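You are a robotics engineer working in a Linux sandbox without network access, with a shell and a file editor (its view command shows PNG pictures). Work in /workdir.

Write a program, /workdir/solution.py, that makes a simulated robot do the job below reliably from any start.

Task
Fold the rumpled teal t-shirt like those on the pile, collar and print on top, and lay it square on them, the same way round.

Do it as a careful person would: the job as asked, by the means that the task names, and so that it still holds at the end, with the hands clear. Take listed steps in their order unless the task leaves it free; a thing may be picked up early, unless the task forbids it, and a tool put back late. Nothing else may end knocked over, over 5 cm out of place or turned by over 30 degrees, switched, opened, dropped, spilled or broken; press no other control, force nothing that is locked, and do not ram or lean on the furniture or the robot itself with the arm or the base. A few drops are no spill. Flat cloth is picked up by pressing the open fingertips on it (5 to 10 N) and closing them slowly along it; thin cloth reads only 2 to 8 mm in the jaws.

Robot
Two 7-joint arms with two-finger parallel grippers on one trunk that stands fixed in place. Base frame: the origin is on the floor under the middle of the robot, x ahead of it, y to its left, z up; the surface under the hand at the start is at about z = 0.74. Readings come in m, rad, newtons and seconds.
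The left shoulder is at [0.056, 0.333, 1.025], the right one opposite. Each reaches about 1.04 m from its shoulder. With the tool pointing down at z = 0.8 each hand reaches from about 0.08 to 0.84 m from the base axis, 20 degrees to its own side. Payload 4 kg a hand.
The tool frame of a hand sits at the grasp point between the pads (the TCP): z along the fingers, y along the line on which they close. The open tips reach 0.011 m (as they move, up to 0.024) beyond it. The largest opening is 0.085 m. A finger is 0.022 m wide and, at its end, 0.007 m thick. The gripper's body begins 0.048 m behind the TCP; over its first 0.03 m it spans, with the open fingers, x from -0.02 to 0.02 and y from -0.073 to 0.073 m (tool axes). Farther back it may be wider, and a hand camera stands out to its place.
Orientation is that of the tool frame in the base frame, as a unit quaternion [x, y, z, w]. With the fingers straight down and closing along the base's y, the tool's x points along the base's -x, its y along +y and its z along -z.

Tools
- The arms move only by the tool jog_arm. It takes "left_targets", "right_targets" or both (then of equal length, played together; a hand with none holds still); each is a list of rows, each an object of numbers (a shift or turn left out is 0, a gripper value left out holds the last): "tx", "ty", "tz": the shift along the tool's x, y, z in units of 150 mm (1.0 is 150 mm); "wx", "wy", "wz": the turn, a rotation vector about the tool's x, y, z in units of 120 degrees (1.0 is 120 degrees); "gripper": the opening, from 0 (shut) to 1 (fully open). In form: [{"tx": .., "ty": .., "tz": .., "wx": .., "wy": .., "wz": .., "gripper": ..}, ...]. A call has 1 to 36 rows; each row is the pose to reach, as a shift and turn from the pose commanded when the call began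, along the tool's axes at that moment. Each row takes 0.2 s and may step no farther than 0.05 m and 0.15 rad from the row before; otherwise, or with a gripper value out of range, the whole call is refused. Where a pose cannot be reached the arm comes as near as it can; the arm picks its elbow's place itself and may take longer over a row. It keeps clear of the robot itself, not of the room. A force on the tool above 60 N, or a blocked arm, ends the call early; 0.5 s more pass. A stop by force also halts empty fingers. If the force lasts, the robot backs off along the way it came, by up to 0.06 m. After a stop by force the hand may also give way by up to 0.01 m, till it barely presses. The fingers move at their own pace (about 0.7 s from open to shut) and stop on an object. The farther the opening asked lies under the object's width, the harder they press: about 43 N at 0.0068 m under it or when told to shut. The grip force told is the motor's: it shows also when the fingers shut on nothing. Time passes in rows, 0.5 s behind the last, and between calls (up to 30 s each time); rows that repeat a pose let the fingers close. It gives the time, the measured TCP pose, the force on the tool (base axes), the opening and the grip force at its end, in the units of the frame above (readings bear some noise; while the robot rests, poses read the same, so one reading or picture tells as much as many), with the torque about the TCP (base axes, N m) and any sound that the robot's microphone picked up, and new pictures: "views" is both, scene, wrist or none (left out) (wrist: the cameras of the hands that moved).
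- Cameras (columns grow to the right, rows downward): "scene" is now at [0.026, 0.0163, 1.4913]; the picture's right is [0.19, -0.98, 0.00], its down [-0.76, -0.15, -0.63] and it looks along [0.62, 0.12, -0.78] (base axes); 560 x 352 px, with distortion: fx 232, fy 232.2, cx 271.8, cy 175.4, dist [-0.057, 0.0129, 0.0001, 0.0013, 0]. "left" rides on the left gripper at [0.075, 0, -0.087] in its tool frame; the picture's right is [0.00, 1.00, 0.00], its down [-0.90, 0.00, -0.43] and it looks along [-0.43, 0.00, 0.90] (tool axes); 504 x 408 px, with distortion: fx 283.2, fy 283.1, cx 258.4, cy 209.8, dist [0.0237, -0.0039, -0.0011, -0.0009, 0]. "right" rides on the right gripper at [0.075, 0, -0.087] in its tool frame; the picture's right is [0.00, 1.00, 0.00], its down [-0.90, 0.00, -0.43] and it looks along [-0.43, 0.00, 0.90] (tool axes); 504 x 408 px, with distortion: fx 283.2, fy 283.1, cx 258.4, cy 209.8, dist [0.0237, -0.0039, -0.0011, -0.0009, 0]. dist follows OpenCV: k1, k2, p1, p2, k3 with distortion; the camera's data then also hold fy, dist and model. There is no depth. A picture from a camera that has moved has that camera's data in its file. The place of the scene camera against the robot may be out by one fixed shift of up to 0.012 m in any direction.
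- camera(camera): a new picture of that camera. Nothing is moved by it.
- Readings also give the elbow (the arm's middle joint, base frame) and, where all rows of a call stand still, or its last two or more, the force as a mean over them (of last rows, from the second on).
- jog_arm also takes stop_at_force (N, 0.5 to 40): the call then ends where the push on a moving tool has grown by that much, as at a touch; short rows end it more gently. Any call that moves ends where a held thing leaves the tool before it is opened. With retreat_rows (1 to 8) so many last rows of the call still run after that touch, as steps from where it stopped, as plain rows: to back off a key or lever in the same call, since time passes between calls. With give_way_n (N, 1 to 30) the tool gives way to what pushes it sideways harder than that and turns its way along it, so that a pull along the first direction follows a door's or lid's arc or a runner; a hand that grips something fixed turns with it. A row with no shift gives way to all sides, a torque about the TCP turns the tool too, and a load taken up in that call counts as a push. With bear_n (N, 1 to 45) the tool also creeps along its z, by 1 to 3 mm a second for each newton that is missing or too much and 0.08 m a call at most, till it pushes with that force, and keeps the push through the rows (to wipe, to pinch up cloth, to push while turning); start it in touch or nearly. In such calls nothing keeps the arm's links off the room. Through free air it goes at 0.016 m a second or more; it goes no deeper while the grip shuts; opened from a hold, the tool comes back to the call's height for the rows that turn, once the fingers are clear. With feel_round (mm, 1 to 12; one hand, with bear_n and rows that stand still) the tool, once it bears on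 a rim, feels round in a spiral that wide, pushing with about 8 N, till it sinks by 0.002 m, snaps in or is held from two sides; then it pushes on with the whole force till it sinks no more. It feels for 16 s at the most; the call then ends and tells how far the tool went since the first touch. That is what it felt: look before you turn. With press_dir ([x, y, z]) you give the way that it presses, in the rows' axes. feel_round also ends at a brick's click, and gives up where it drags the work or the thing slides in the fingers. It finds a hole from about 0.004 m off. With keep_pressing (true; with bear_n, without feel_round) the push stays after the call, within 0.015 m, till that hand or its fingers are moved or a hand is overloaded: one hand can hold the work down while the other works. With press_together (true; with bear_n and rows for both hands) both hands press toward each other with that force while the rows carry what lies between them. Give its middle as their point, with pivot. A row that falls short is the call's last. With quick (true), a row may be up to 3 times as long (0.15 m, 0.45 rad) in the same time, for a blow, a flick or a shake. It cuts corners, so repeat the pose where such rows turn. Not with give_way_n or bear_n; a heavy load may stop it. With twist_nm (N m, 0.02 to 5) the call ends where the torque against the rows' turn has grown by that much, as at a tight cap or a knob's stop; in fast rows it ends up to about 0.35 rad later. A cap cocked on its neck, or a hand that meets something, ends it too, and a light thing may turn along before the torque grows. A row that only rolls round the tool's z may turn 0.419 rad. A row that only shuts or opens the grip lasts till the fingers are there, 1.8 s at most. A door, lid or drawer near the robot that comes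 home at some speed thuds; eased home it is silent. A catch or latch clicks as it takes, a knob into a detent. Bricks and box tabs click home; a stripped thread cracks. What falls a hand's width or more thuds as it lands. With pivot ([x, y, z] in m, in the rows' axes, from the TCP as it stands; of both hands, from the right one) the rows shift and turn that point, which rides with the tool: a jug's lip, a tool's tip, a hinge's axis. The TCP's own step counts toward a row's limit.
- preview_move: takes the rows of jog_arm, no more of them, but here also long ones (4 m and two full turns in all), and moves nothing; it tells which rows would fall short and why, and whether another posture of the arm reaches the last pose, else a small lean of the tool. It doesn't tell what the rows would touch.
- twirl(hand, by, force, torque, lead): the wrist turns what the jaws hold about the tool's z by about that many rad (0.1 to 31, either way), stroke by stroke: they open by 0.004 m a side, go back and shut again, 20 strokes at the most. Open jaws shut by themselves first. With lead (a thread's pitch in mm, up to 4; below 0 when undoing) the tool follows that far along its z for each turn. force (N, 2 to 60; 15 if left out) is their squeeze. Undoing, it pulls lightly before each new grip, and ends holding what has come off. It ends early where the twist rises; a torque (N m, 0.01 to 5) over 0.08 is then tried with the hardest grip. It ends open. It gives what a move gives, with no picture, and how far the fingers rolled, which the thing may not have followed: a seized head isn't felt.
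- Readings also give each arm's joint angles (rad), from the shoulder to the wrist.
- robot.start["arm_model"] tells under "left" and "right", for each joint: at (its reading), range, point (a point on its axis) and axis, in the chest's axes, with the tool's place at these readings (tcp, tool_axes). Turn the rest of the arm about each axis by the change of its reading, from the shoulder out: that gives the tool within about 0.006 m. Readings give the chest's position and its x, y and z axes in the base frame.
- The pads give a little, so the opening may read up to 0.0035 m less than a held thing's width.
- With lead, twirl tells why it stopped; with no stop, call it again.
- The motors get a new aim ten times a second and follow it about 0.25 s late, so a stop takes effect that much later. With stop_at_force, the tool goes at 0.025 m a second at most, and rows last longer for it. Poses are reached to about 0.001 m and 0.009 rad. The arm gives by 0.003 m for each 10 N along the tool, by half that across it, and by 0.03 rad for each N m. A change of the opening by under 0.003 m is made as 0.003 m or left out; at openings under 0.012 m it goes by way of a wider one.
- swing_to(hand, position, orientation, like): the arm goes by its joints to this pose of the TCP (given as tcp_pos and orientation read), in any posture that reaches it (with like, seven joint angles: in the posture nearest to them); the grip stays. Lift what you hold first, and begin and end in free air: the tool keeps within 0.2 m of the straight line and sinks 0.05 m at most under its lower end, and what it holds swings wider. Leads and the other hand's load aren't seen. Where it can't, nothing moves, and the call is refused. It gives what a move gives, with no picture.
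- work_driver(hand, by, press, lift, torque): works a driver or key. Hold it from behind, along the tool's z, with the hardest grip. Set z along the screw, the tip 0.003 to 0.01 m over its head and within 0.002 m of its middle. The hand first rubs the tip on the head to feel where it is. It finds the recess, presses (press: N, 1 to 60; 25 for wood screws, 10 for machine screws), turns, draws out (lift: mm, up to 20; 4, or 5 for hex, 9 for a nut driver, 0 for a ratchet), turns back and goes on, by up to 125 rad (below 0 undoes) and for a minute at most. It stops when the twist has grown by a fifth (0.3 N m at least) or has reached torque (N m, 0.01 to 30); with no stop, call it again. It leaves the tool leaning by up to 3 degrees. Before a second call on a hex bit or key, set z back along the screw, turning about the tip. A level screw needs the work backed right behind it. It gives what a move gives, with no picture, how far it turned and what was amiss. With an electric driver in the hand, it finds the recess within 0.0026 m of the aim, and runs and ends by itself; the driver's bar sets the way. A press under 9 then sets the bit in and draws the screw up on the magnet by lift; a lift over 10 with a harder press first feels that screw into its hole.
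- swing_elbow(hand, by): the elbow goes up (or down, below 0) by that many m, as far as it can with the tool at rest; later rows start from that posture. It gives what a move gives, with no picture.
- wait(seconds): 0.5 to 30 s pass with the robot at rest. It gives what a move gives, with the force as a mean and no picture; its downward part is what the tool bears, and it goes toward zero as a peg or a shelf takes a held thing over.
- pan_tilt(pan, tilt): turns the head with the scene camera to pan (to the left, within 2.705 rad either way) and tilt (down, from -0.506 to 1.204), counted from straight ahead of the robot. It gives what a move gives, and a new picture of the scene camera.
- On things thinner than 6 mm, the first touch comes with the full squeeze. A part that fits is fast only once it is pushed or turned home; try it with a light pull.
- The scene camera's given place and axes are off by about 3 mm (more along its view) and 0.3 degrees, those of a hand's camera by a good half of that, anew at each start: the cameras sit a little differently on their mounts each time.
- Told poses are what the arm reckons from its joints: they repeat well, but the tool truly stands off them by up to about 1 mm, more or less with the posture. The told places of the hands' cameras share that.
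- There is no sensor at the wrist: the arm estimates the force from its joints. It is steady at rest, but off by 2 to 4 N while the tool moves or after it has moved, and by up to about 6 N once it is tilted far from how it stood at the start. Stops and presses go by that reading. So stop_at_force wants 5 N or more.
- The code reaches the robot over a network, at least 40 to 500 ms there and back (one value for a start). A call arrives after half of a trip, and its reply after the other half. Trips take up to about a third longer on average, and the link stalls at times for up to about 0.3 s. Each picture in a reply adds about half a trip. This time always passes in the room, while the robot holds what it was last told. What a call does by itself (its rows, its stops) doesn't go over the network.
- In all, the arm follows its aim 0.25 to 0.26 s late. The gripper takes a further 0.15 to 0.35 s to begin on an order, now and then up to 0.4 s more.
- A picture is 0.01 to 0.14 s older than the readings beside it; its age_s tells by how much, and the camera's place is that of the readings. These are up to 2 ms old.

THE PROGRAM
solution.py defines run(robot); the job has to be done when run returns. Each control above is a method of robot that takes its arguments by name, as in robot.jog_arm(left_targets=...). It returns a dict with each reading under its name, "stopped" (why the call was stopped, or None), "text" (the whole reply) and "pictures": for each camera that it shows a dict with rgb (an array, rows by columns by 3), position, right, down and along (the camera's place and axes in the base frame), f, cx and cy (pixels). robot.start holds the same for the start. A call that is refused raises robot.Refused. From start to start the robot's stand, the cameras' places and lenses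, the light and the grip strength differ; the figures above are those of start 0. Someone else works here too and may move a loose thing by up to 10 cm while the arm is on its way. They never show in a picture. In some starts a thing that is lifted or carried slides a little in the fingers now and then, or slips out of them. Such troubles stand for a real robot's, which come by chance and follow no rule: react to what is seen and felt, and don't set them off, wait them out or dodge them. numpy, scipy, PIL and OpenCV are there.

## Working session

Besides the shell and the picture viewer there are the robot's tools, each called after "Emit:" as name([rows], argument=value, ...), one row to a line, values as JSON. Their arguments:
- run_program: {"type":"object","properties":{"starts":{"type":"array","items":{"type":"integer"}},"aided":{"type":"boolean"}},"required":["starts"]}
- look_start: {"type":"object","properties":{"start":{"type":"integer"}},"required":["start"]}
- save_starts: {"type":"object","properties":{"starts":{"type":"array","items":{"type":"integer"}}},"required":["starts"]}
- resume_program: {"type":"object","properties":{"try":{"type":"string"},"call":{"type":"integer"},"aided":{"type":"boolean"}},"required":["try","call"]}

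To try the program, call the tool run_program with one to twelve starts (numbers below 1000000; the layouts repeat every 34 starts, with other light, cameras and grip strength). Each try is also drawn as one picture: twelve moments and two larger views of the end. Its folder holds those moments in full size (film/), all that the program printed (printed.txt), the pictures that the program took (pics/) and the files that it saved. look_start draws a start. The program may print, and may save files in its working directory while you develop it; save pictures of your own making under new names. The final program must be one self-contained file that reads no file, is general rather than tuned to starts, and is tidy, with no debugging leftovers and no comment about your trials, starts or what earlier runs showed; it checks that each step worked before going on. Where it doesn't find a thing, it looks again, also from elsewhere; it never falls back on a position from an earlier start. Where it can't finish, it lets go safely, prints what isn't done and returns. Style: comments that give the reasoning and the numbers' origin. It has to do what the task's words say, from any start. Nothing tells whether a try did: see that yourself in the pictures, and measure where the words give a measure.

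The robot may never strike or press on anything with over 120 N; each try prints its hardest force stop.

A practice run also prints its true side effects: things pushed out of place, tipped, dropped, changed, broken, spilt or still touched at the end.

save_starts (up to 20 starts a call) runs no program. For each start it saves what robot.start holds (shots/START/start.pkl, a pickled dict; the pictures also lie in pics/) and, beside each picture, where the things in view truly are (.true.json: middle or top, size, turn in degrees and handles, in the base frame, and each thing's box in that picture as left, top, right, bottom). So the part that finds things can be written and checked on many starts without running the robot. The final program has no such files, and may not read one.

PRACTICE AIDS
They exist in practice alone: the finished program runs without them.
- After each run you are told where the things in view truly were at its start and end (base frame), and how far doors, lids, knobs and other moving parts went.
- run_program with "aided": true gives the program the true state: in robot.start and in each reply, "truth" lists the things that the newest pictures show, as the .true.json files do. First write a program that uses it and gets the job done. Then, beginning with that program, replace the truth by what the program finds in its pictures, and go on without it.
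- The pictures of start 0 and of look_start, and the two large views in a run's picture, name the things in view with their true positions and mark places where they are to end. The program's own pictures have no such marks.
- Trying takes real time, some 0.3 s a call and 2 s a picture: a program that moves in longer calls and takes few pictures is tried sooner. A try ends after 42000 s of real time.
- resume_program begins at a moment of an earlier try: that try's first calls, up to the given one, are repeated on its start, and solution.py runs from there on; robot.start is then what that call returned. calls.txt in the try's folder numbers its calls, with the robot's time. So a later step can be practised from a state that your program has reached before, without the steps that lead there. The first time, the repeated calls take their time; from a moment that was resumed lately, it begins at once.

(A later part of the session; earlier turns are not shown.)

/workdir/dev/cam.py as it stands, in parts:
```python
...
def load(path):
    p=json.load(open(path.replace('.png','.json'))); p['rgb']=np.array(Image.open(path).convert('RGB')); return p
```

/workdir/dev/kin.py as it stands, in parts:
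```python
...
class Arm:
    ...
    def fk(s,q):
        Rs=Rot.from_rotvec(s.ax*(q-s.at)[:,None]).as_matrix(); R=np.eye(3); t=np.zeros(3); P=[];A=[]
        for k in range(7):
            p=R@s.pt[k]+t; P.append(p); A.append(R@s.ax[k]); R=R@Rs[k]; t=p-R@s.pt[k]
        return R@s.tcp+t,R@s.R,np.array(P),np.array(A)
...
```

Emit:
run_program(starts=[0,1,2,3,4,5,6,7,8,9,10,11], aided=true)

```text
start 0: the program ran to its end; ended at 132 s after 36 calls; force stops 0; side effects: none; picture: runs/007_start0/film.png
truly, at the start (base frame, m): teal t-shirt middle [0.564, 0.129, 0.781], its own corners (two of the hem, then the upper outer ends) [[0.707, 0.132, 0.742], [0.57, 0.112, 0.741], [0.62, 0.229, 0.743], [0.655, 0.077, 0.741]], the middle of its top edge [0.429, 0.092, 0.749], 13% lying open; folded teal t-shirt middle [0.504, 0.566, 0.769], turned -89.0 degrees; folded teal t-shirt middle [0.509, 0.572, 0.75], turned -91.0 degrees
truly, at the end (base frame, m): teal t-shirt middle [0.564, 0.129, 0.781], its own corners (two of the hem, then the upper outer ends) [[0.707, 0.132, 0.742], [0.57, 0.112, 0.741], [0.62, 0.229, 0.743], [0.655, 0.077, 0.741]], the middle of its top edge [0.429, 0.092, 0.749], 13% lying open; folded teal t-shirt middle [0.504, 0.566, 0.769], turned -89.0 degrees; folded teal t-shirt middle [0.509, 0.572, 0.75], turned -91.0 degrees
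fill 0.76 0.86
table [ 0.74   0.288 -0.273] pile [0.775 0.504 0.568 0.019 0.36  0.28 ]
collar {'left': [0.444, 0.105]} truth [[0.429, 0.092, 0.749]]
pose 0.62 0.63 [0.004, 0.002] [[0.19, 0.33, 1.43], [0.19, -0.3, 1.43]]
pose 0.54 0.68 [0.004, 0.002] [[0.13, 0.33, 1.44], [0.13, -0.32, 1.44]]
pose 0.4 0.55 [0.003, 0.001] [[0.04, 0.34, 1.45], [0.07, -0.33, 1.44]]
pose 0.32 0.6 [0.003, 0.002] [[-0.06, 0.34, 1.43], [-0.02, -0.36, 1.44]]
pose 0.94 0.3 [0.002, 0.004] [[0.4, 0.33, 1.27], [0.4, -0.28, 1.27]]
pose 0.96 0.68 [0.003, 0.002] [[0.33, 0.34, 1.35], [0.33, -0.29, 1.34]]
the left fingers closed on nothing
pinch time 4.0 [[0.8594, 0.3568, 0.7409], [0.7371, -0.2229, 0.7395]] [[-0.5, 0.7, 1.9], [-1.6, -0.3, 4.4]] bow: [0.4418, -0.245, 1.179]
left joints allow a turn about the tool's z of: [4.712, -1.745]
right joints allow a turn about the tool's z of: [1.571, -5.061]
chest position: [-0.0002, 0.0003, 1.0248]
chest axes: [[1.0, 0.0, 0.0002], [0.0, 1.0, 0.0], [-0.0002, 0.0, 1.0]]
head pan, tilt: [0.15, 0.949]
near [0.002, 0.002]
near [0.001, 0.001]
far [0.002, 0.002]
far [0.002, 0.003]
last [0.002, 0.002]
real 464 clock 131.6

start 1: the program ran to its end; ended at 145 s after 36 calls; force stops 0; side effects: none; picture: runs/007_start1/film.png
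truly, at the start (base frame, m): teal t-shirt middle [0.512, 0.024, 0.781], its own corners (two of the hem, then the upper outer ends) [[0.489, 0.165, 0.742], [0.528, 0.031, 0.741], [0.404, 0.066, 0.743], [0.55, 0.121, 0.741]], the middle of its top edge [0.566, -0.105, 0.749], 13% lying open; folded teal t-shirt middle [0.454, 0.466, 0.769], turned -89.0 degrees; folded teal t-shirt middle [0.459, 0.472, 0.75], turned -91.0 degrees
truly, at the end (base frame, m): teal t-shirt middle [0.512, 0.024, 0.781], its own corners (two of the hem, then the upper outer ends) [[0.489, 0.165, 0.742], [0.528, 0.031, 0.741], [0.404, 0.066, 0.743], [0.55, 0.121, 0.741]], the middle of its top edge [0.566, -0.105, 0.749], 13% lying open; folded teal t-shirt middle [0.454, 0.466, 0.769], turned -89.0 degrees; folded teal t-shirt middle [0.459, 0.472, 0.75], turned -91.0 degrees
fill 0.76 0.94
table [ 0.74   0.24  -0.355] pile [0.779 0.457 0.469 0.022 0.363 0.279]
collar {'right': [0.558, -0.082]} truth [[0.566, -0.105, 0.749]]
pose 0.62 0.63 [0.001, 0.002] [[0.18, 0.32, 1.43], [0.19, -0.35, 1.42]]
pose 0.49 0.68 [0.001, 0.002] [[0.11, 0.33, 1.44], [0.1, -0.35, 1.44]]
pose 0.35 0.55 [0.002, 0.003] [[0.0, 0.34, 1.44], [-0.01, -0.3, 1.44]]
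pose 0.27 0.6 [0.001, 0.002] [[-0.09, 0.36, 1.42], [-0.1, -0.27, 1.41]]
pose 0.89 0.3 [0.003, 0.003] [[0.39, 0.31, 1.28], [0.4, -0.35, 1.27]]
pose 0.91 0.68 [0.002, 0.002] [[0.3, 0.32, 1.37], [0.3, -0.36, 1.37]]
the left fingers closed on nothing
pinch time 5.700000000000003 [[0.8112, 0.2678, 0.7405], [0.6904, -0.3132, 0.74]] [[0.5, -0.1, 2.6], [-1.4, -1.5, 6.5]] ow: [0.423, -0.3479, 1.2369]
left joints allow a turn about the tool's z of: [4.887, -1.571]
right joints allow a turn about the tool's z of: [1.92, -5.236]
chest position: [-0.0002, -0.0001, 1.025]
chest axes: [[1.0, 0.0, 0.0002], [0.0, 1.0, 0.0], [-0.0002, 0.0, 1.0]]
head pan, tilt: [0.152, 0.951]
near [0.005, 0.006]
near [0.006, 0.007]
far [0.004, 0.005]
far [0.003, 0.005]
last [0.003, 0.005]
real 493 clock 144.6

start 2: the program ran to its end; ended at 126 s after 35 calls; force stops 0; side effects: none; picture: runs/007_start2/film.png
truly, at the start (base frame, m): teal t-shirt middle [0.564, 0.022, 0.781], its own corners (two of the hem, then the upper outer ends) [[0.435, 0.082, 0.742], [0.567, 0.039, 0.741], [0.469, -0.044, 0.743], [0.505, 0.108, 0.741]], the middle of its top edge [0.702, -0.005, 0.749], 13% lying open; folded teal t-shirt middle [0.503, 0.466, 0.769], turned -89.0 degrees; folded teal t-shirt middle [0.509, 0.473, 0.75], turned -91.0 degrees
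truly, at the end (base frame, m): teal t-shirt middle [0.564, 0.022, 0.781], its own corners (two of the hem, then the upper outer ends) [[0.435, 0.082, 0.742], [0.567, 0.039, 0.741], [0.469, -0.044, 0.743], [0.505, 0.108, 0.741]], the middle of its top edge [0.702, -0.005, 0.749], 13% lying open; folded teal t-shirt middle [0.503, 0.466, 0.769], turned -89.0 degrees; folded teal t-shirt middle [0.509, 0.473, 0.75], turned -91.0 degrees
fill 0.74 0.93
table [ 0.74   0.295 -0.363] pile [0.776 0.506 0.469 0.01  0.36  0.28 ]
collar {'right': [0.68, -0.001]} truth [[0.702, -0.005, 0.749]]
pose 0.62 0.63 [0.005, 0.001] [[0.19, 0.32, 1.43], [0.18, -0.32, 1.43]]
pose 0.55 0.68 [0.005, 0.002] [[0.14, 0.33, 1.44], [0.13, -0.33, 1.44]]
pose 0.41 0.55 [0.004, 0.001] [[0.06, 0.34, 1.45], [0.05, -0.34, 1.44]]
pose 0.33 0.6 [0.004, 0.0] [[-0.03, 0.35, 1.44], [-0.05, -0.35, 1.43]]
pose 0.95 0.3 [0.005, 0.003] [[0.41, 0.31, 1.26], [0.4, -0.32, 1.27]]
pose 0.97 0.68 [0.008, 0.002] [[0.34, 0.31, 1.34], [0.33, -0.32, 1.34]]
the left fingers closed on nothing
pinch time 3.799999999999997 [[0.8671, 0.2639, 0.7406], [0.7449, -0.317, 0.7394]] [[-1.1, -0.6, 0.0], [-1.1, -0.9, 3.8]] lbow: [0.45, -0.296, 1.179]
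left joints allow a turn about the tool's z of: [4.887, -1.571]
right joints allow a turn about the tool's z of: [1.745, -4.887]
chest position: [-0.0001, 0.0001, 1.0248]
chest axes: [[1.0, 0.0, 0.0001], [0.0, 1.0, 0.0], [-0.0001, 0.0, 1.0]]
head pan, tilt: [0.148, 0.948]
near [0.0, 0.001]
near [0.001, 0.001]
far [0.001, 0.005]
far [0.002, 0.005]
stack FAILED Upset('stopped in row 11 (left hand): the arm was blocked; the commanded pose is now the measured one') 184
real 463 clock 126.0

start 3: the program ran to its end; ended at 134 s after 36 calls; force stops 0; side effects: none; picture: runs/007_start3/film.png
truly, at the start (base frame, m): teal t-shirt middle [0.517, 0.078, 0.781], its own corners (two of the hem, then the upper outer ends) [[0.606, -0.034, 0.742], [0.507, 0.064, 0.741], [0.632, 0.094, 0.743], [0.531, -0.026, 0.741]], the middle of its top edge [0.407, 0.164, 0.749], 13% lying open; folded teal t-shirt middle [0.453, 0.516, 0.769], turned -89.0 degrees; folded teal t-shirt middle [0.459, 0.523, 0.75], turned -91.0 degrees
truly, at the end (base frame, m): teal t-shirt middle [0.517, 0.078, 0.781], its own corners (two of the hem, then the upper outer ends) [[0.606, -0.034, 0.742], [0.507, 0.064, 0.741], [0.632, 0.094, 0.743], [0.531, -0.026, 0.741]], the middle of its top edge [0.407, 0.164, 0.749], 13% lying open; folded teal t-shirt middle [0.453, 0.516, 0.769], turned -89.0 degrees; folded teal t-shirt middle [0.459, 0.523, 0.75], turned -91.0 degrees
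fill 0.74 0.92
table [ 0.74   0.25  -0.313] pile [0.773 0.453 0.52  0.011 0.365 0.283]
collar {'left': [0.44, 0.178]} truth [[0.407, 0.164, 0.749]]
pose 0.62 0.63 [0.002, 0.002] [[0.19, 0.33, 1.43], [0.19, -0.31, 1.42]]
pose 0.5 0.68 [0.003, 0.002] [[0.11, 0.33, 1.44], [0.12, -0.32, 1.44]]
pose 0.36 0.55 [0.002, 0.002] [[0.01, 0.34, 1.44], [0.02, -0.34, 1.44]]
pose 0.28 0.6 [0.001, 0.002] [[-0.1, 0.34, 1.42], [-0.07, -0.37, 1.42]]
pose 0.9 0.3 [0.001, 0.002] [[0.4, 0.33, 1.28], [0.39, -0.3, 1.28]]
pose 0.92 0.68 [0.004, 0.002] [[0.31, 0.33, 1.37], [0.31, -0.31, 1.36]]
the left fingers closed on nothing
pinch time 9.199999999999989 [[0.8211, 0.3133, 0.7399], [0.6993, -0.2668, 0.7391]] [[-2.7, 1.8, 7.0], [-1.4, 0.5, 7.2]] bow: [0.4242, -0.26, 1.2231]
left joints allow a turn about the tool's z of: [4.887, -1.571]
right joints allow a turn about the tool's z of: [1.745, -5.236]
chest position: [-0.0001, 0.0001, 1.0248]
chest axes: [[1.0, 0.0, 0.0004], [0.0, 1.0, 0.0], [-0.0004, 0.0, 1.0]]
head pan, tilt: [0.15, 0.948]
near [0.006, 0.002]
near [0.006, 0.002]
far [0.005, 0.004]
far [0.005, 0.004]
last [0.005, 0.004]
real 506 clock 133.9

start 4: the program ran to its end; ended at 141 s after 36 calls; force stops 0; side effects: none; picture: runs/007_start4/film.png
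truly, at the start (base frame, m): teal t-shirt middle [0.468, 0.027, 0.781], its own corners (two of the hem, then the upper outer ends) [[0.504, -0.111, 0.742], [0.453, 0.017, 0.741], [0.579, -0.005, 0.743], [0.439, -0.074, 0.741]], the middle of its top edge [0.402, 0.15, 0.749], 13% lying open; folded teal t-shirt middle [0.404, 0.466, 0.769], turned -89.0 degrees; folded teal t-shirt middle [0.409, 0.472, 0.75], turned -91.0 degrees
truly, at the end (base frame, m): teal t-shirt middle [0.468, 0.027, 0.781], its own corners (two of the hem, then the upper outer ends) [[0.504, -0.111, 0.742], [0.453, 0.017, 0.741], [0.579, -0.005, 0.743], [0.439, -0.074, 0.741]], the middle of its top edge [0.402, 0.15, 0.749], 13% lying open; folded teal t-shirt middle [0.404, 0.466, 0.769], turned -89.0 degrees; folded teal t-shirt middle [0.409, 0.472, 0.75], turned -91.0 degrees
fill 0.73 0.93
table [ 0.739  0.2   -0.365] pile [0.774 0.404 0.465 0.021 0.366 0.282]
collar {'left': [0.541, 0.059]} truth [[0.402, 0.15, 0.749]]
pose 0.62 0.63 [0.003, 0.002] [[0.19, 0.32, 1.43], [0.18, -0.32, 1.43]]
pose 0.49 0.68 [0.004, 0.002] [[0.11, 0.33, 1.44], [0.1, -0.33, 1.44]]
pose 0.35 0.55 [0.002, 0.001] [[0.01, 0.34, 1.44], [-0.0, -0.34, 1.44]]
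pose 0.23 0.6 [0.002, 0.001] [[-0.13, 0.36, 1.4], [-0.15, -0.37, 1.39]]
pose 0.89 0.3 [0.004, 0.004] [[0.39, 0.31, 1.28], [0.39, -0.32, 1.29]]
pose 0.91 0.68 [0.005, 0.004] [[0.3, 0.32, 1.37], [0.3, -0.32, 1.37]]
the left fingers closed on nothing
pinch time 4.299999999999997 [[0.7689, 0.2595, 0.7427], [0.6501, -0.3204, 0.7393]] [[-0.4, 1.7, 0.2], [1.2, -0.2, 0.5]] ht_elbow: [0.403, -0.282, 1.2639]
left joints allow a turn about the tool's z of: [4.887, -1.571]
right joints allow a turn about the tool's z of: [2.094, -5.236]
chest position: [-0.0001, -0.0001, 1.0248]
chest axes: [[1.0, 0.0, 0.0], [0.0, 1.0, 0.0], [0.0, 0.0, 1.0]]
head pan, tilt: [0.148, 0.949]
near [0.012, 0.015]
near [0.012, 0.016]
far [0.003, 0.004]
far [0.001, 0.003]
last [0.002, 0.003]
real 506 clock 140.9

start 5: the program ran to its end; ended at 154 s after 36 calls; force stops 0; side effects: none; picture: runs/007_start5/film.png
truly, at the start (base frame, m): teal t-shirt middle [0.568, 0.127, 0.781], its own corners (two of the hem, then the upper outer ends) [[0.633, 0.0, 0.742], [0.555, 0.115, 0.741], [0.683, 0.121, 0.743], [0.561, 0.023, 0.741]], the middle of its top edge [0.476, 0.233, 0.749], 13% lying open; folded teal t-shirt middle [0.504, 0.566, 0.769], turned -89.0 degrees; folded teal t-shirt middle [0.509, 0.572, 0.75], turned -91.0 degrees
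truly, at the end (base frame, m): teal t-shirt middle [0.568, 0.127, 0.781], its own corners (two of the hem, then the upper outer ends) [[0.633, 0.0, 0.742], [0.555, 0.115, 0.741], [0.683, 0.121, 0.743], [0.561, 0.023, 0.741]], the middle of its top edge [0.476, 0.233, 0.749], 13% lying open; folded teal t-shirt middle [0.504, 0.566, 0.769], turned -89.0 degrees; folded teal t-shirt middle [0.509, 0.572, 0.75], turned -91.0 degrees
fill 0.72 0.9
table [ 0.74   0.285 -0.25 ] pile [0.777 0.503 0.571 0.011 0.36  0.28 ]
collar {'left': [0.515, 0.243]} truth [[0.476, 0.233, 0.749]]
pose 0.62 0.63 [0.001, 0.004] [[0.18, 0.34, 1.43], [0.19, -0.3, 1.43]]
pose 0.54 0.68 [0.001, 0.002] [[0.12, 0.34, 1.44], [0.13, -0.31, 1.44]]
pose 0.4 0.55 [0.001, 0.002] [[0.04, 0.33, 1.45], [0.07, -0.33, 1.45]]
pose 0.32 0.6 [0.001, 0.002] [[-0.06, 0.32, 1.43], [-0.01, -0.36, 1.44]]
pose 0.94 0.3 [0.001, 0.003] [[0.4, 0.35, 1.27], [0.4, -0.28, 1.27]]
pose 0.96 0.68 [0.002, 0.003] [[0.33, 0.34, 1.35], [0.33, -0.29, 1.34]]
the left fingers closed on nothing
pinch time 6.3999999999999915 [[0.8563, 0.3707, 0.7404], [0.7345, -0.2088, 0.7394]] [[-2.9, -0.1, 3.9], [-2.9, -2.3, 6.3]] ow: [0.4389, -0.234, 1.1799]
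left joints allow a turn about the tool's z of: [4.712, -1.745]
right joints allow a turn about the tool's z of: [1.571, -5.061]
chest position: [-0.0003, 0.0002, 1.0248]
chest axes: [[1.0, 0.0, 0.0004], [0.0, 1.0, 0.0], [-0.0004, 0.0, 1.0]]
head pan, tilt: [0.15, 0.949]
near [0.001, 0.0]
near [0.001, 0.001]
far [0.003, 0.007]
far [0.003, 0.007]
last [0.004, 0.005]
real 518 clock 153.3

start 6: the program ran to its end; ended at 138 s after 36 calls; force stops 0; side effects: none; picture: runs/007_start6/film.png
truly, at the start (base frame, m): teal t-shirt middle [0.512, 0.022, 0.781], its own corners (two of the hem, then the upper outer ends) [[0.427, 0.136, 0.742], [0.523, 0.037, 0.741], [0.398, 0.009, 0.743], [0.501, 0.127, 0.741]], the middle of its top edge [0.621, -0.066, 0.749], 13% lying open; folded teal t-shirt middle [0.453, 0.466, 0.769], turned -89.0 degrees; folded teal t-shirt middle [0.459, 0.473, 0.75], turned -91.0 degrees
truly, at the end (base frame, m): teal t-shirt middle [0.512, 0.022, 0.781], its own corners (two of the hem, then the upper outer ends) [[0.427, 0.136, 0.742], [0.523, 0.037, 0.741], [0.398, 0.009, 0.743], [0.501, 0.127, 0.741]], the middle of its top edge [0.621, -0.066, 0.749], 13% lying open; folded teal t-shirt middle [0.453, 0.466, 0.769], turned -89.0 degrees; folded teal t-shirt middle [0.459, 0.473, 0.75], turned -91.0 degrees
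fill 0.76 0.9
table [ 0.74   0.245 -0.36 ] pile [0.778 0.453 0.465 0.    0.36  0.28 ]
collar {'right': [0.603, -0.051]} truth [[0.621, -0.066, 0.749]]
pose 0.62 0.63 [0.002, 0.003] [[0.19, 0.32, 1.43], [0.18, -0.32, 1.43]]
pose 0.5 0.68 [0.002, 0.004] [[0.11, 0.33, 1.44], [0.11, -0.33, 1.44]]
pose 0.36 0.55 [0.001, 0.003] [[0.01, 0.34, 1.44], [0.0, -0.34, 1.44]]
pose 0.28 0.6 [0.001, 0.003] [[-0.09, 0.36, 1.42], [-0.1, -0.36, 1.41]]
pose 0.9 0.3 [0.002, 0.002] [[0.39, 0.31, 1.28], [0.39, -0.31, 1.28]]
pose 0.92 0.68 [0.003, 0.003] [[0.3, 0.32, 1.37], [0.3, -0.32, 1.37]]
the left fingers closed on nothing
pinch time 4.8999999999999915 [[0.8167, 0.2627, 0.7398], [0.6947, -0.3177, 0.7389]] [[-5.5, -0.5, 5.0], [-3.3, 0.2, 7.4]] w: [0.424, -0.2851, 1.2299]
left joints allow a turn about the tool's z of: [4.887, -1.571]
right joints allow a turn about the tool's z of: [1.92, -5.061]
chest position: [-0.0004, -0.0001, 1.0248]
chest axes: [[1.0, 0.0, 0.0004], [0.0, 1.0, 0.0], [-0.0004, 0.0, 1.0]]
head pan, tilt: [0.152, 0.948]
near [0.004, 0.006]
near [0.004, 0.006]
far [0.005, 0.006]
far [0.005, 0.004]
last [0.005, 0.003]
real 490 clock 138.2

start 7: the program ran to its end; ended at 141 s after 36 calls; force stops 0; side effects: none; picture: runs/007_start7/film.png
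truly, at the start (base frame, m): teal t-shirt middle [0.569, 0.025, 0.781], its own corners (two of the hem, then the upper outer ends) [[0.535, -0.114, 0.742], [0.551, 0.024, 0.741], [0.652, -0.055, 0.743], [0.496, -0.05, 0.741]], the middle of its top edge [0.568, 0.165, 0.749], 13% lying open; folded teal t-shirt middle [0.504, 0.466, 0.769], turned -89.0 degrees; folded teal t-shirt middle [0.509, 0.472, 0.75], turned -91.0 degrees
truly, at the end (base frame, m): teal t-shirt middle [0.569, 0.025, 0.781], its own corners (two of the hem, then the upper outer ends) [[0.535, -0.114, 0.742], [0.551, 0.024, 0.741], [0.652, -0.055, 0.743], [0.496, -0.05, 0.741]], the middle of its top edge [0.568, 0.165, 0.749], 13% lying open; folded teal t-shirt middle [0.504, 0.466, 0.769], turned -89.0 degrees; folded teal t-shirt middle [0.509, 0.472, 0.75], turned -91.0 degrees
fill 0.75 0.92
table [ 0.74   0.303 -0.353] pile [0.776 0.505 0.468 0.021 0.362 0.28 ]
collar {'left': [0.566, 0.145]} truth [[0.568, 0.165, 0.749]]
pose 0.62 0.63 [0.004, 0.002] [[0.19, 0.32, 1.43], [0.18, -0.32, 1.43]]
pose 0.55 0.68 [0.003, 0.002] [[0.14, 0.33, 1.44], [0.13, -0.33, 1.44]]
pose 0.41 0.55 [0.003, 0.001] [[0.07, 0.33, 1.44], [0.06, -0.34, 1.45]]
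pose 0.33 0.6 [0.003, 0.001] [[-0.03, 0.35, 1.44], [-0.04, -0.35, 1.43]]
pose 0.95 0.3 [0.002, 0.002] [[0.41, 0.31, 1.26], [0.41, -0.31, 1.26]]
pose 0.97 0.68 [0.005, 0.002] [[0.34, 0.32, 1.34], [0.34, -0.32, 1.34]]
the left fingers closed on nothing
pinch time 4.599999999999994 [[0.8748, 0.2677, 0.7405], [0.7525, -0.3122, 0.7397]] [[0.7, 0.2, 2.9], [-1.1, 0.9, 4.4]] ow: [0.4529, -0.2949, 1.1711]
left joints allow a turn about the tool's z of: [4.887, -1.571]
right joints allow a turn about the tool's z of: [1.745, -4.887]
chest position: [0.0001, 0.0001, 1.025]
chest axes: [[1.0, 0.0, 0.0002], [0.0, 1.0, 0.0], [-0.0002, 0.0, 1.0]]
head pan, tilt: [0.152, 0.949]
near [0.001, 0.001]
near [0.0, 0.001]
far [0.002, 0.004]
far [0.001, 0.004]
last [0.001, 0.002]
real 496 clock 141.1

start 8: the program ran to its end; ended at 139 s after 36 calls; force stops 0; side effects: none; picture: runs/007_start8/film.png
truly, at the start (base frame, m): teal t-shirt middle [0.515, 0.079, 0.781], its own corners (two of the hem, then the upper outer ends) [[0.65, 0.031, 0.742], [0.514, 0.061, 0.741], [0.604, 0.153, 0.743], [0.582, -0.002, 0.741]], the middle of its top edge [0.376, 0.093, 0.749], 13% lying open; folded teal t-shirt middle [0.453, 0.516, 0.769], turned -89.0 degrees; folded teal t-shirt middle [0.459, 0.523, 0.75], turned -91.0 degrees
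truly, at the end (base frame, m): teal t-shirt middle [0.515, 0.079, 0.781], its own corners (two of the hem, then the upper outer ends) [[0.65, 0.031, 0.742], [0.514, 0.061, 0.741], [0.604, 0.153, 0.743], [0.582, -0.002, 0.741]], the middle of its top edge [0.376, 0.093, 0.749], 13% lying open; folded teal t-shirt middle [0.453, 0.516, 0.769], turned -89.0 degrees; folded teal t-shirt middle [0.459, 0.523, 0.75], turned -91.0 degrees
fill 0.74 0.92
table [ 0.739  0.25  -0.315] pile [0.776 0.458 0.521 0.01  0.36  0.28 ]
collar {'left': [0.4, 0.12]} truth [[0.376, 0.093, 0.749]]
pose 0.62 0.63 [0.002, 0.003] [[0.19, 0.32, 1.43], [0.18, -0.31, 1.43]]
pose 0.5 0.68 [0.002, 0.002] [[0.11, 0.33, 1.44], [0.12, -0.32, 1.44]]
pose 0.36 0.55 [0.001, 0.002] [[0.01, 0.34, 1.44], [0.02, -0.35, 1.44]]
pose 0.28 0.6 [0.001, 0.001] [[-0.09, 0.35, 1.42], [-0.07, -0.37, 1.42]]
pose 0.9 0.3 [0.001, 0.002] [[0.4, 0.32, 1.28], [0.39, -0.3, 1.28]]
pose 0.92 0.68 [0.003, 0.003] [[0.31, 0.32, 1.36], [0.31, -0.31, 1.37]]
the left fingers closed on nothing
pinch time 4.8999999999999915 [[0.8207, 0.3133, 0.7399], [0.7005, -0.267, 0.7386]] [[-2.6, -0.5, 6.5], [-1.6, -1.0, 7.2]] w: [0.4249, -0.261, 1.2221]
left joints allow a turn about the tool's z of: [4.712, -1.571]
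right joints allow a turn about the tool's z of: [1.745, -5.236]
chest position: [-0.0005, -0.0001, 1.0247]
chest axes: [[1.0, 0.0, 0.0004], [0.0, 1.0, 0.0], [-0.0004, 0.0, 1.0]]
head pan, tilt: [0.15, 0.949]
near [0.007, 0.001]
near [0.006, 0.001]
far [0.005, 0.004]
far [0.005, 0.005]
last [0.005, 0.004]
real 488 clock 138.5

start 9: the program ran to its end; ended at 136 s after 36 calls; force stops 0; side effects: none; picture: runs/007_start9/film.png
truly, at the start (base frame, m): teal t-shirt middle [0.462, 0.022, 0.781], its own corners (two of the hem, then the upper outer ends) [[0.379, 0.138, 0.742], [0.473, 0.036, 0.741], [0.348, 0.011, 0.743], [0.453, 0.127, 0.741]], the middle of its top edge [0.569, -0.068, 0.749], 13% lying open; folded teal t-shirt middle [0.404, 0.466, 0.769], turned -89.0 degrees; folded teal t-shirt middle [0.409, 0.472, 0.75], turned -91.0 degrees
truly, at the end (base frame, m): teal t-shirt middle [0.462, 0.022, 0.781], its own corners (two of the hem, then the upper outer ends) [[0.379, 0.138, 0.742], [0.473, 0.036, 0.741], [0.348, 0.011, 0.743], [0.453, 0.127, 0.741]], the middle of its top edge [0.569, -0.068, 0.749], 13% lying open; folded teal t-shirt middle [0.404, 0.466, 0.769], turned -89.0 degrees; folded teal t-shirt middle [0.409, 0.472, 0.75], turned -91.0 degrees
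fill 0.75 0.93
table [ 0.74  0.19 -0.35] pile [0.773 0.401 0.471 0.    0.367 0.282]
collar {'right': [0.551, -0.054]} truth [[0.569, -0.068, 0.749]]
pose 0.62 0.63 [0.003, 0.001] [[0.18, 0.32, 1.43], [0.18, -0.32, 1.43]]
pose 0.49 0.68 [0.003, 0.002] [[0.11, 0.33, 1.44], [0.1, -0.33, 1.44]]
pose 0.35 0.55 [0.002, 0.0] [[0.0, 0.34, 1.44], [0.0, -0.34, 1.44]]
pose 0.22 0.6 [0.002, 0.001] [[-0.14, 0.36, 1.39], [-0.15, -0.37, 1.39]]
pose 0.89 0.3 [0.003, 0.002] [[0.39, 0.31, 1.28], [0.39, -0.31, 1.28]]
pose 0.91 0.68 [0.004, 0.002] [[0.3, 0.32, 1.37], [0.3, -0.32, 1.37]]
the left fingers closed on nothing
pinch time 9.199999999999989 [[0.7596, 0.2706, 0.7392], [0.6399, -0.3104, 0.7395]] [[-2.1, -0.1, 7.1], [-0.6, 1.2, 6.3]] lbow: [0.3971, -0.2779, 1.271]
left joints allow a turn about the tool's z of: [4.887, -1.571]
right joints allow a turn about the tool's z of: [2.094, -5.411]
chest position: [-0.0004, 0.0, 1.0245]
chest axes: [[1.0, 0.0, 0.0004], [0.0, 1.0, 0.0], [-0.0004, 0.0, 1.0]]
head pan, tilt: [0.148, 0.948]
near [0.015, 0.016]
near [0.016, 0.017]
far [0.005, 0.004]
far [0.004, 0.004]
last [0.002, 0.003]
real 492 clock 136.1

start 10: the program ran to its end; ended at 143 s after 36 calls; force stops 0; side effects: none; picture: runs/007_start10/film.png
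truly, at the start (base frame, m): teal t-shirt middle [0.568, 0.127, 0.781], its own corners (two of the hem, then the upper outer ends) [[0.603, -0.011, 0.742], [0.553, 0.118, 0.741], [0.679, 0.095, 0.743], [0.539, 0.026, 0.741]], the middle of its top edge [0.503, 0.251, 0.749], 13% lying open; folded teal t-shirt middle [0.503, 0.566, 0.769], turned -89.0 degrees; folded teal t-shirt middle [0.509, 0.573, 0.75], turned -91.0 degrees
truly, at the end (base frame, m): teal t-shirt middle [0.568, 0.127, 0.781], its own corners (two of the hem, then the upper outer ends) [[0.603, -0.011, 0.742], [0.553, 0.118, 0.741], [0.679, 0.095, 0.743], [0.539, 0.026, 0.741]], the middle of its top edge [0.503, 0.251, 0.749], 13% lying open; folded teal t-shirt middle [0.503, 0.566, 0.769], turned -89.0 degrees; folded teal t-shirt middle [0.509, 0.573, 0.75], turned -91.0 degrees
fill 0.72 0.89
table [ 0.739  0.3   -0.273] pile [0.778 0.511 0.567 0.009 0.359 0.28 ]
collar {'left': [0.531, 0.243]} truth [[0.503, 0.251, 0.749]]
pose 0.62 0.63 [0.002, 0.002] [[0.18, 0.34, 1.43], [0.19, -0.3, 1.43]]
pose 0.55 0.68 [0.002, 0.001] [[0.13, 0.34, 1.44], [0.14, -0.31, 1.44]]
pose 0.41 0.55 [0.002, 0.001] [[0.05, 0.34, 1.44], [0.08, -0.33, 1.45]]
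pose 0.33 0.6 [0.002, 0.002] [[-0.05, 0.33, 1.43], [-0.0, -0.36, 1.44]]
pose 0.95 0.3 [0.001, 0.002] [[0.4, 0.34, 1.27], [0.4, -0.28, 1.26]]
pose 0.97 0.68 [0.003, 0.003] [[0.33, 0.34, 1.34], [0.34, -0.29, 1.33]]
the left fingers closed on nothing
pinch time 5.200000000000003 [[0.8719, 0.3573, 0.7407], [0.7496, -0.2231, 0.7384]] [[-0.3, -0.4, 1.5], [-1.2, 0.4, 3.5]] ht_elbow: [0.449, -0.2492, 1.1619]
left joints allow a turn about the tool's z of: [4.712, -1.745]
right joints allow a turn about the tool's z of: [1.571, -5.061]
chest position: [-0.0, 0.0, 1.0249]
chest axes: [[1.0, 0.0, 0.0002], [0.0, 1.0, 0.0], [-0.0002, 0.0, 1.0]]
head pan, tilt: [0.15, 0.951]
near [0.001, 0.001]
near [0.001, 0.001]
far [0.003, 0.003]
far [0.003, 0.003]
last [0.002, 0.003]
real 510 clock 143.0

start 11: the program ran to its end; ended at 131 s after 36 calls; force stops 0; side effects: none; picture: runs/007_start11/film.png
truly, at the start (base frame, m): teal t-shirt middle [0.513, 0.022, 0.781], its own corners (two of the hem, then the upper outer ends) [[0.399, 0.106, 0.742], [0.519, 0.039, 0.741], [0.408, -0.024, 0.743], [0.472, 0.118, 0.741]], the middle of its top edge [0.643, -0.032, 0.749], 13% lying open; folded teal t-shirt middle [0.453, 0.466, 0.769], turned -89.0 degrees; folded teal t-shirt middle [0.459, 0.473, 0.75], turned -91.0 degrees
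truly, at the end (base frame, m): teal t-shirt middle [0.513, 0.022, 0.781], its own corners (two of the hem, then the upper outer ends) [[0.399, 0.106, 0.742], [0.519, 0.039, 0.741], [0.408, -0.024, 0.743], [0.472, 0.118, 0.741]], the middle of its top edge [0.643, -0.032, 0.749], 13% lying open; folded teal t-shirt middle [0.453, 0.466, 0.769], turned -89.0 degrees; folded teal t-shirt middle [0.459, 0.473, 0.75], turned -91.0 degrees
fill 0.75 0.93
table [ 0.739  0.248 -0.353] pile [0.775 0.453 0.471 0.    0.365 0.282]
collar {'right': [0.621, -0.022]} truth [[0.643, -0.032, 0.749]]
pose 0.62 0.63 [0.002, 0.003] [[0.18, 0.32, 1.43], [0.18, -0.32, 1.43]]
pose 0.5 0.68 [0.002, 0.002] [[0.11, 0.33, 1.44], [0.11, -0.33, 1.44]]
pose 0.36 0.55 [0.002, 0.002] [[0.01, 0.34, 1.44], [0.01, -0.34, 1.44]]
pose 0.28 0.6 [0.002, 0.002] [[-0.08, 0.35, 1.42], [-0.09, -0.36, 1.42]]
pose 0.9 0.3 [0.002, 0.004] [[0.39, 0.31, 1.28], [0.39, -0.31, 1.28]]
pose 0.92 0.68 [0.003, 0.004] [[0.3, 0.32, 1.37], [0.3, -0.32, 1.37]]
the left fingers closed on nothing
pinch time 4.400000000000006 [[0.8191, 0.2691, 0.74], [0.6982, -0.3114, 0.7394]] [[-1.5, 0.3, 5.5], [1.2, -0.5, 4.9]] ow: [0.425, -0.2809, 1.2281]
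left joints allow a turn about the tool's z of: [4.887, -1.571]
right joints allow a turn about the tool's z of: [1.92, -5.061]
chest position: [-0.0003, -0.0001, 1.0247]
chest axes: [[1.0, 0.0, 0.0002], [0.0, 1.0, 0.0], [-0.0002, 0.0, 1.0]]
head pan, tilt: [0.15, 0.949]
near [0.003, 0.005]
near [0.004, 0.006]
far [0.004, 0.004]
far [0.003, 0.004]
last [0.002, 0.004]
real 488 clock 130.6
```

```bash
cd /workdir/dev && python -c "
from run import *
import glob
P=[]
for s in (4,5,3,8):
    P+=sorted(glob.glob(f'../runs/007_start{s}/n*.png'))[2:5]
ims=[Image.open(p).crop((120,90,400,370)).resize((420,420),Image.LANCZOS) for p in P]
S=Image.new('RGB',(420*4,420*3))
for k,i in enumerate(ims): S.paste(i,(420*(k//3),420*(k%3)))
S.save('t.png')"; tail -12 ../runs/007_start2/log.txt; grep -A12 "== pinch" ../runs/007_start3/log.txt | grep -v "  q \|truth"; cat ../runs/007_start3/calls.txt | tr '\n' ';'
```

```text
[110.6|390] L[0.42, 0.421, 1.039] F[1, -2, 0] o45.1 R[0.42, -0.419, 1.037] F[0, 0, -1] o44.8 
      q [-0.73, 0.19, -0.58, 1.63, 0.11, 1.35, 0.14] [-0.44, 0.16, -0.23, 1.64, 0.04, 1.34, 0.2]
      truth [[0.435, 0.082, 0.742], [0.567, 0.039, 0.741], [0.469, -0.044, 0.743], [0.505, 0.108, 0.741]] neck [0.702, -0.005, 0.749] top 0.881 open 0.13
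[117.0|414] L[0.75, 0.054, 1.04] F[0, -1, 0] o4.8 R[0.5, 0.055, 1.036] F[0, -1, 0] o3.2 
      q [0.16, 0.96, -1.0, 0.56, 0.89, 1.47, 2.5] [0.57, 0.73, -0.39, 0.78, 0.26, 1.66, -0.84]
      truth [[0.435, 0.082, 0.742], [0.567, 0.039, 0.741], [0.469, -0.044, 0.743], [0.505, 0.108, 0.741]] neck [0.702, -0.005, 0.749] top 0.881 open 0.13
[122.0|441] L[0.684, 0.597, 1.155] F[0, -2, 0] o4.8 R[0.687, 0.347, 1.152] F[-1, -1, 2] o3.2 
      q [-0.62, 0.75, -0.86, 0.54, 0.68, 1.6, 1.76] [0.69, 0.93, -0.54, 0.56, 0.63, 0.7, 0.52]
      truth [[0.435, 0.082, 0.742], [0.567, 0.039, 0.741], [0.469, -0.044, 0.743], [0.505, 0.108, 0.741]] neck [0.702, -0.005, 0.749] top 0.881 open 0.13
[126.0|463] L[0.354, 0.592, 0.82] F[0, 0, 1] o4.8 R[0.353, 0.344, 0.813] F[0, 0, 0] o3.2 stopped in row 11 (left hand): the arm was blocked; the commanded pose is now the measured one
      q [-1.31, 0.65, -0.86, 1.97, 0.68, 0.83, 1.65] [1.04, 1.2, -0.53, 0.57, 0.51, 1.33, 0.26]
      truth [[0.435, 0.082, 0.742], [0.567, 0.039, 0.741], [0.469, -0.044, 0.743], [0.505, 0.108, 0.741]] neck [0.702, -0.005, 0.749] top 0.881 open 0.13
== pinch
[66.0|224] L[0.42, 0.421, 1.038] F[-1, 0, 0] o45.6 R[0.421, -0.419, 1.04] F[0, 0, 0] o44.7 
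[69.9|236] L[0.798, 0.314, 0.857] F[0, 0, 0] o45.6 R[0.701, -0.267, 0.859] F[1, 0, 0] o44.7 
[71.3|240] L[0.819, 0.313, 0.745] F[0, 2, 0] o45.6 R[0.698, -0.266, 0.745] F[-1, 0, 0] o44.7 
[79.1|284] L[0.821, 0.313, 0.74] F[-3, 2, 7] o0.0 R[0.699, -0.267, 0.739] F[-1, 0, 7] o0.0 
1 8.6 s swing_to;2 16.6 s swing_to;3 17.9 s pan_tilt;4 20.2 s jog_arm;5 22.9 s jog_arm;6 24.7 s jog_arm;7 26.0 s jog_arm;8 29.4 s jog_arm;9 32.2 s jog_arm;10 33.4 s jog_arm;11 35.6 s jog_arm;12 35.9 s camera;13 39.2 s jog_arm;14 41.4 s jog_arm;15 45.1 s jog_arm;16 48.5 s jog_arm;17 50.4 s jog_arm;18 52.6 s jog_arm;19 53.9 s jog_arm;20 58.5 s jog_arm;21 61.6 s jog_arm;22 66.0 s jog_arm;23 69.9 s jog_arm;24 71.3 s jog_arm;25 79.1 s jog_arm;26 84.5 s jog_arm;27 87.7 s jog_arm;28 90.8 s jog_arm;29 94.6 s jog_arm;30 101.5 s jog_arm;31 106.9 s jog_arm;32 113.3 s jog_arm;33 119.0 s jog_arm;34 123.7 s jog_arm;35 127.6 s jog_arm;36 133.9 s jog_arm;
```

View /workdir/dev/t.png

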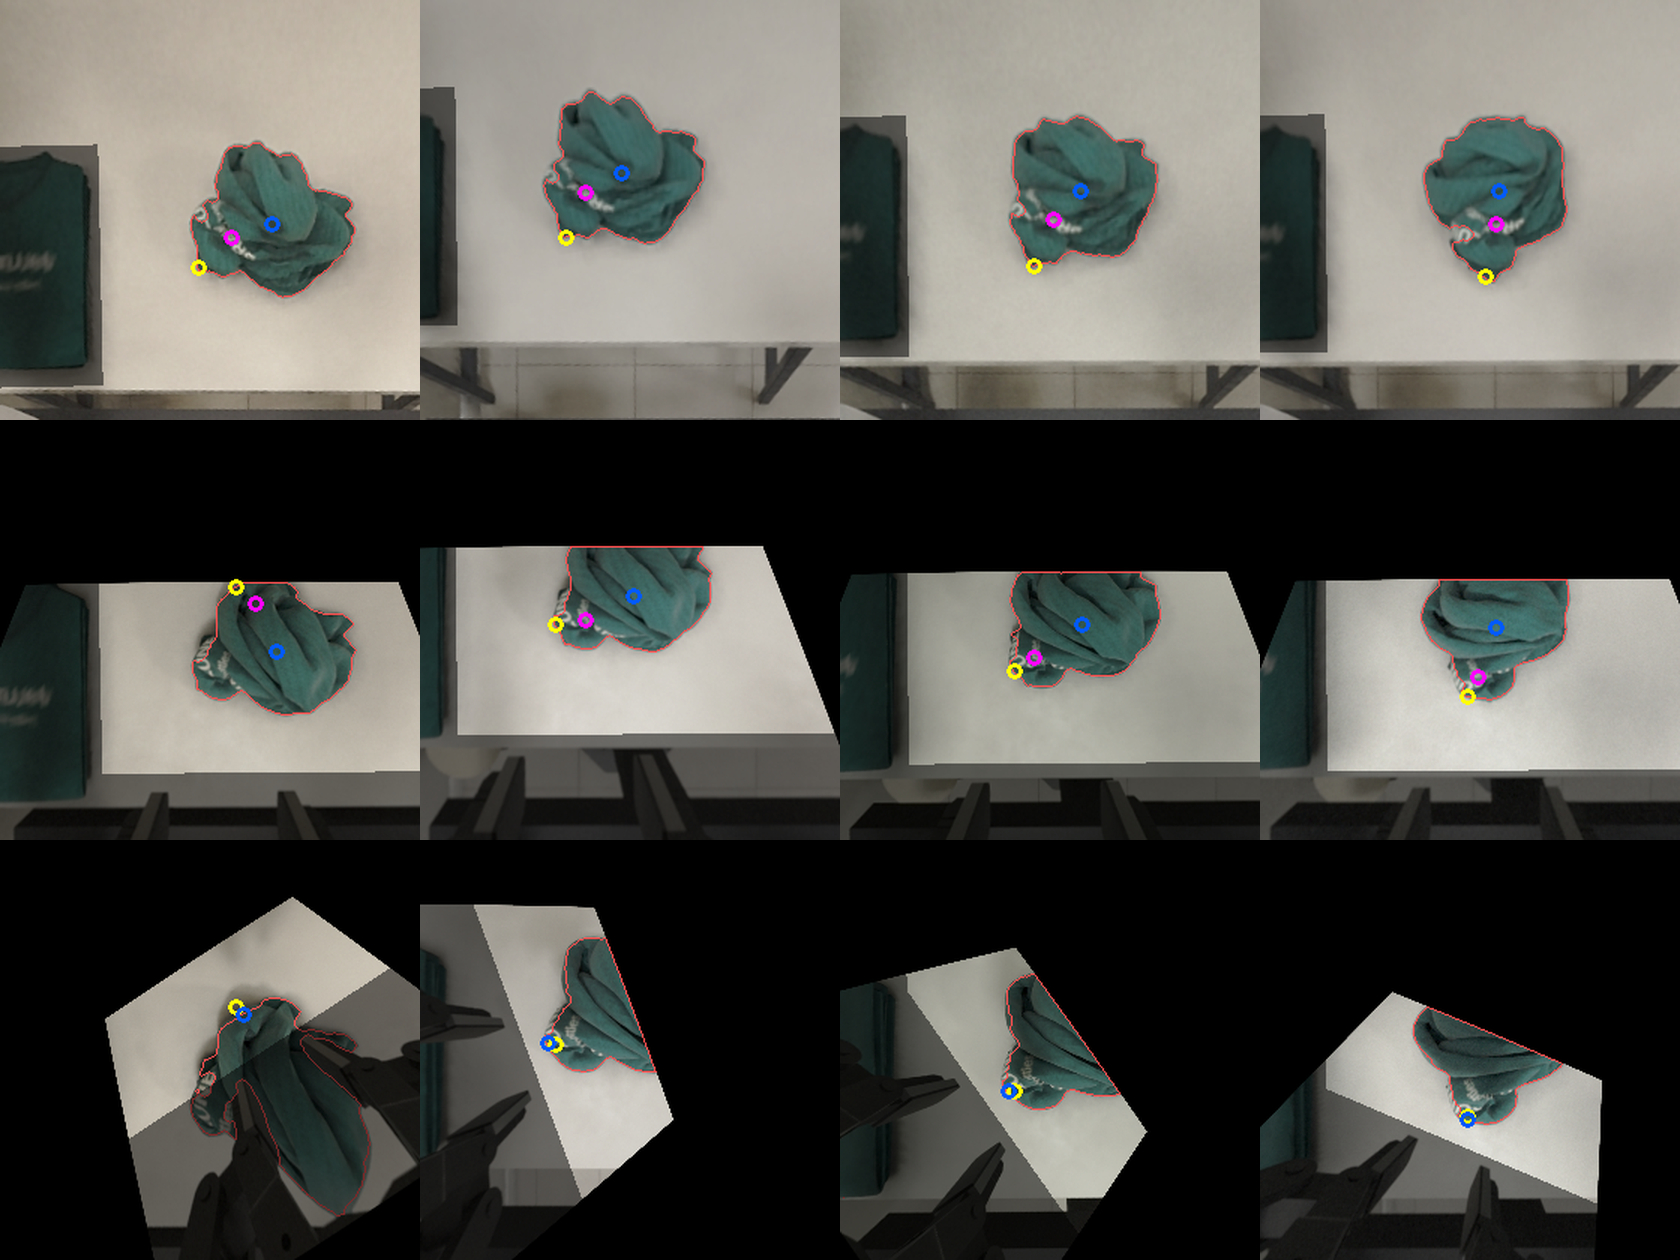

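View /workdir/runs/007_start2/film.png

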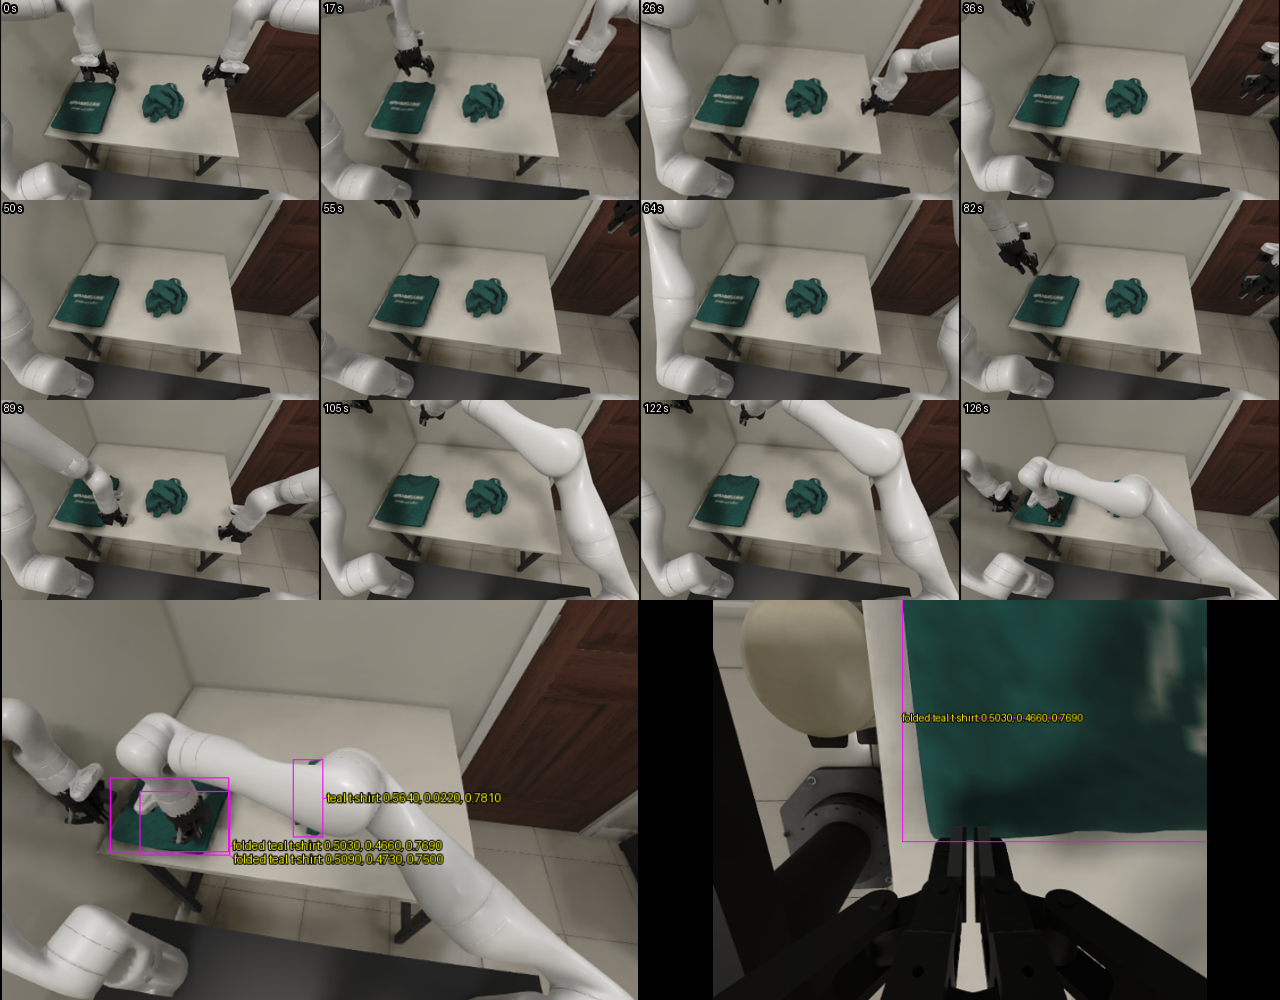

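```bash
cd /workdir/dev && cat kin.py && cat > elb.py <<'E'
import re,sys,pickle,json,numpy as np,ast
from kin import Arm
def elbows(run,s):
    d=pickle.load(open(f'../shots/{s%34}/start.pkl','rb')); tr=json.load(open(f'../shots/{s%34}/pics/000_scene.true.json'))['things']
    wall=tr[1]['centre'][1]+0.184
    A=Arm(d['arm_model']['left'],np.array(d['chest position']))
    L=open(f'../runs/{run}_start{s}/log.txt').read().split('\n'); out=[]
    for a,b in zip(L,L[1:]):
        if b.strip().startswith('q '):
            q=np.array(ast.literal_eval(re.findall(r'\[.*?\]',b)[0])); P=A.fk(q)[2]
            out.append((a.split('|')[0][1:],wall-P[3][1],wall-P[5][1],P[3].round(2),q))
    return out
if __name__=='__main__':
  for s in range(12):
    o=elbows(sys.argv[1],s); m=min(o,key=lambda e:e[1]); print(s,m[0],round(m[1],3),round(min(e[2] for e in o),3),m[3],m[4])
E
python elb.py 007
```

```text
import numpy as np, math
from scipy.spatial.transform import Rotation as Rot
class Arm:
    def __init__(s,m,chest):
        s.at=np.array(m['at']); s.lo,s.hi=np.array(m['range']).T; s.pt=np.array(m['point'])+chest
        s.ax=np.array(m['axis']); s.ax/=np.linalg.norm(s.ax,axis=1)[:,None]
        s.tcp=np.array(m['tcp'])+chest; s.R=Rot.from_matrix(np.array(m['tool_axes']).T).as_matrix()
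    def fk(s,q):
        Rs=Rot.from_rotvec(s.ax*(q-s.at)[:,None]).as_matrix(); R=np.eye(3); t=np.zeros(3); P=[];A=[]
        for k in range(7):
            p=R@s.pt[k]+t; P.append(p); A.append(R@s.ax[k]); R=R@Rs[k]; t=p-R@s.pt[k]
        return R@s.tcp+t,R@s.R,np.array(P),np.array(A)
    def ik(s,q,p,R,n=30,wq=None):
        q=np.array(q,float)
        for i in range(n):
            pc,Rc,P,A=s.fk(q); e=np.r_[p-pc,0.3*Rot.from_matrix(R@Rc.T).as_rotvec()]
            if np.linalg.norm(e)<2e-4: break
            J=np.r_[np.cross(A,pc-P).T,0.3*A.T]; w=np.ones(7) if wq is None else np.array(wq,float)
            for _ in range(3):
                dq=w*(J.T@np.linalg.solve((J*w)@J.T+4e-4*np.eye(6),e))
                bad=((q>=s.hi-1e-6)&(dq>0))|((q<=s.lo+1e-6)&(dq<0))
                if not bad.any(): break
                w[bad]=0
            q=np.clip(q+dq*min(1,0.15/max(1e-9,np.abs(dq).max())),s.lo,s.hi)
        return q,np.linalg.norm(e)
0 125.0 0.142 0.064 [0.1  0.61 1.34] [-1.4   0.74 -0.74  1.8   0.65  0.85  1.9 ]
1 137.7 0.076 0.058 [0.07 0.57 1.37] [-1.5   0.63 -0.9   2.12  0.75  0.74  1.66]
2 126.0 0.076 0.063 [0.12 0.57 1.36] [-1.31  0.65 -0.86  1.97  0.68  0.83  1.65]
3 127.6 0.09 0.057 [0.05 0.61 1.34] [-1.59  0.74 -0.93  2.02  0.83  0.82  1.74]
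4 133.0 0.133 0.061 [0.08 0.52 1.4 ] [-1.43  0.47 -0.56  2.25  0.49  0.54  2.04]
5 144.6 0.116 0.054 [0.08 0.63 1.32] [-1.47  0.82 -0.87  1.77  0.77  0.93  1.83]
6 131.5 0.066 0.06 [0.06 0.58 1.36] [-1.52  0.66 -0.93  2.14  0.82  0.74  1.61]
7 133.7 0.074 0.059 [0.11 0.58 1.36] [-1.34  0.65 -0.81  2.04  0.7   0.75  1.63]
8 130.7 0.106 0.054 [0.07 0.59 1.35] [-1.5   0.69 -0.81  1.99  0.72  0.78  1.83]
9 128.9 0.13 0.055 [0.08 0.52 1.4 ] [-1.41  0.48 -0.52  2.24  0.47  0.54  2.09]
10 135.7 0.12 0.06 [0.09 0.63 1.32] [-1.46  0.81 -0.88  1.77  0.77  0.94  1.8 ]
11 124.2 0.069 0.054 [0.07 0.58 1.36] [-1.51  0.65 -0.89  2.13  0.78  0.73  1.67]
```

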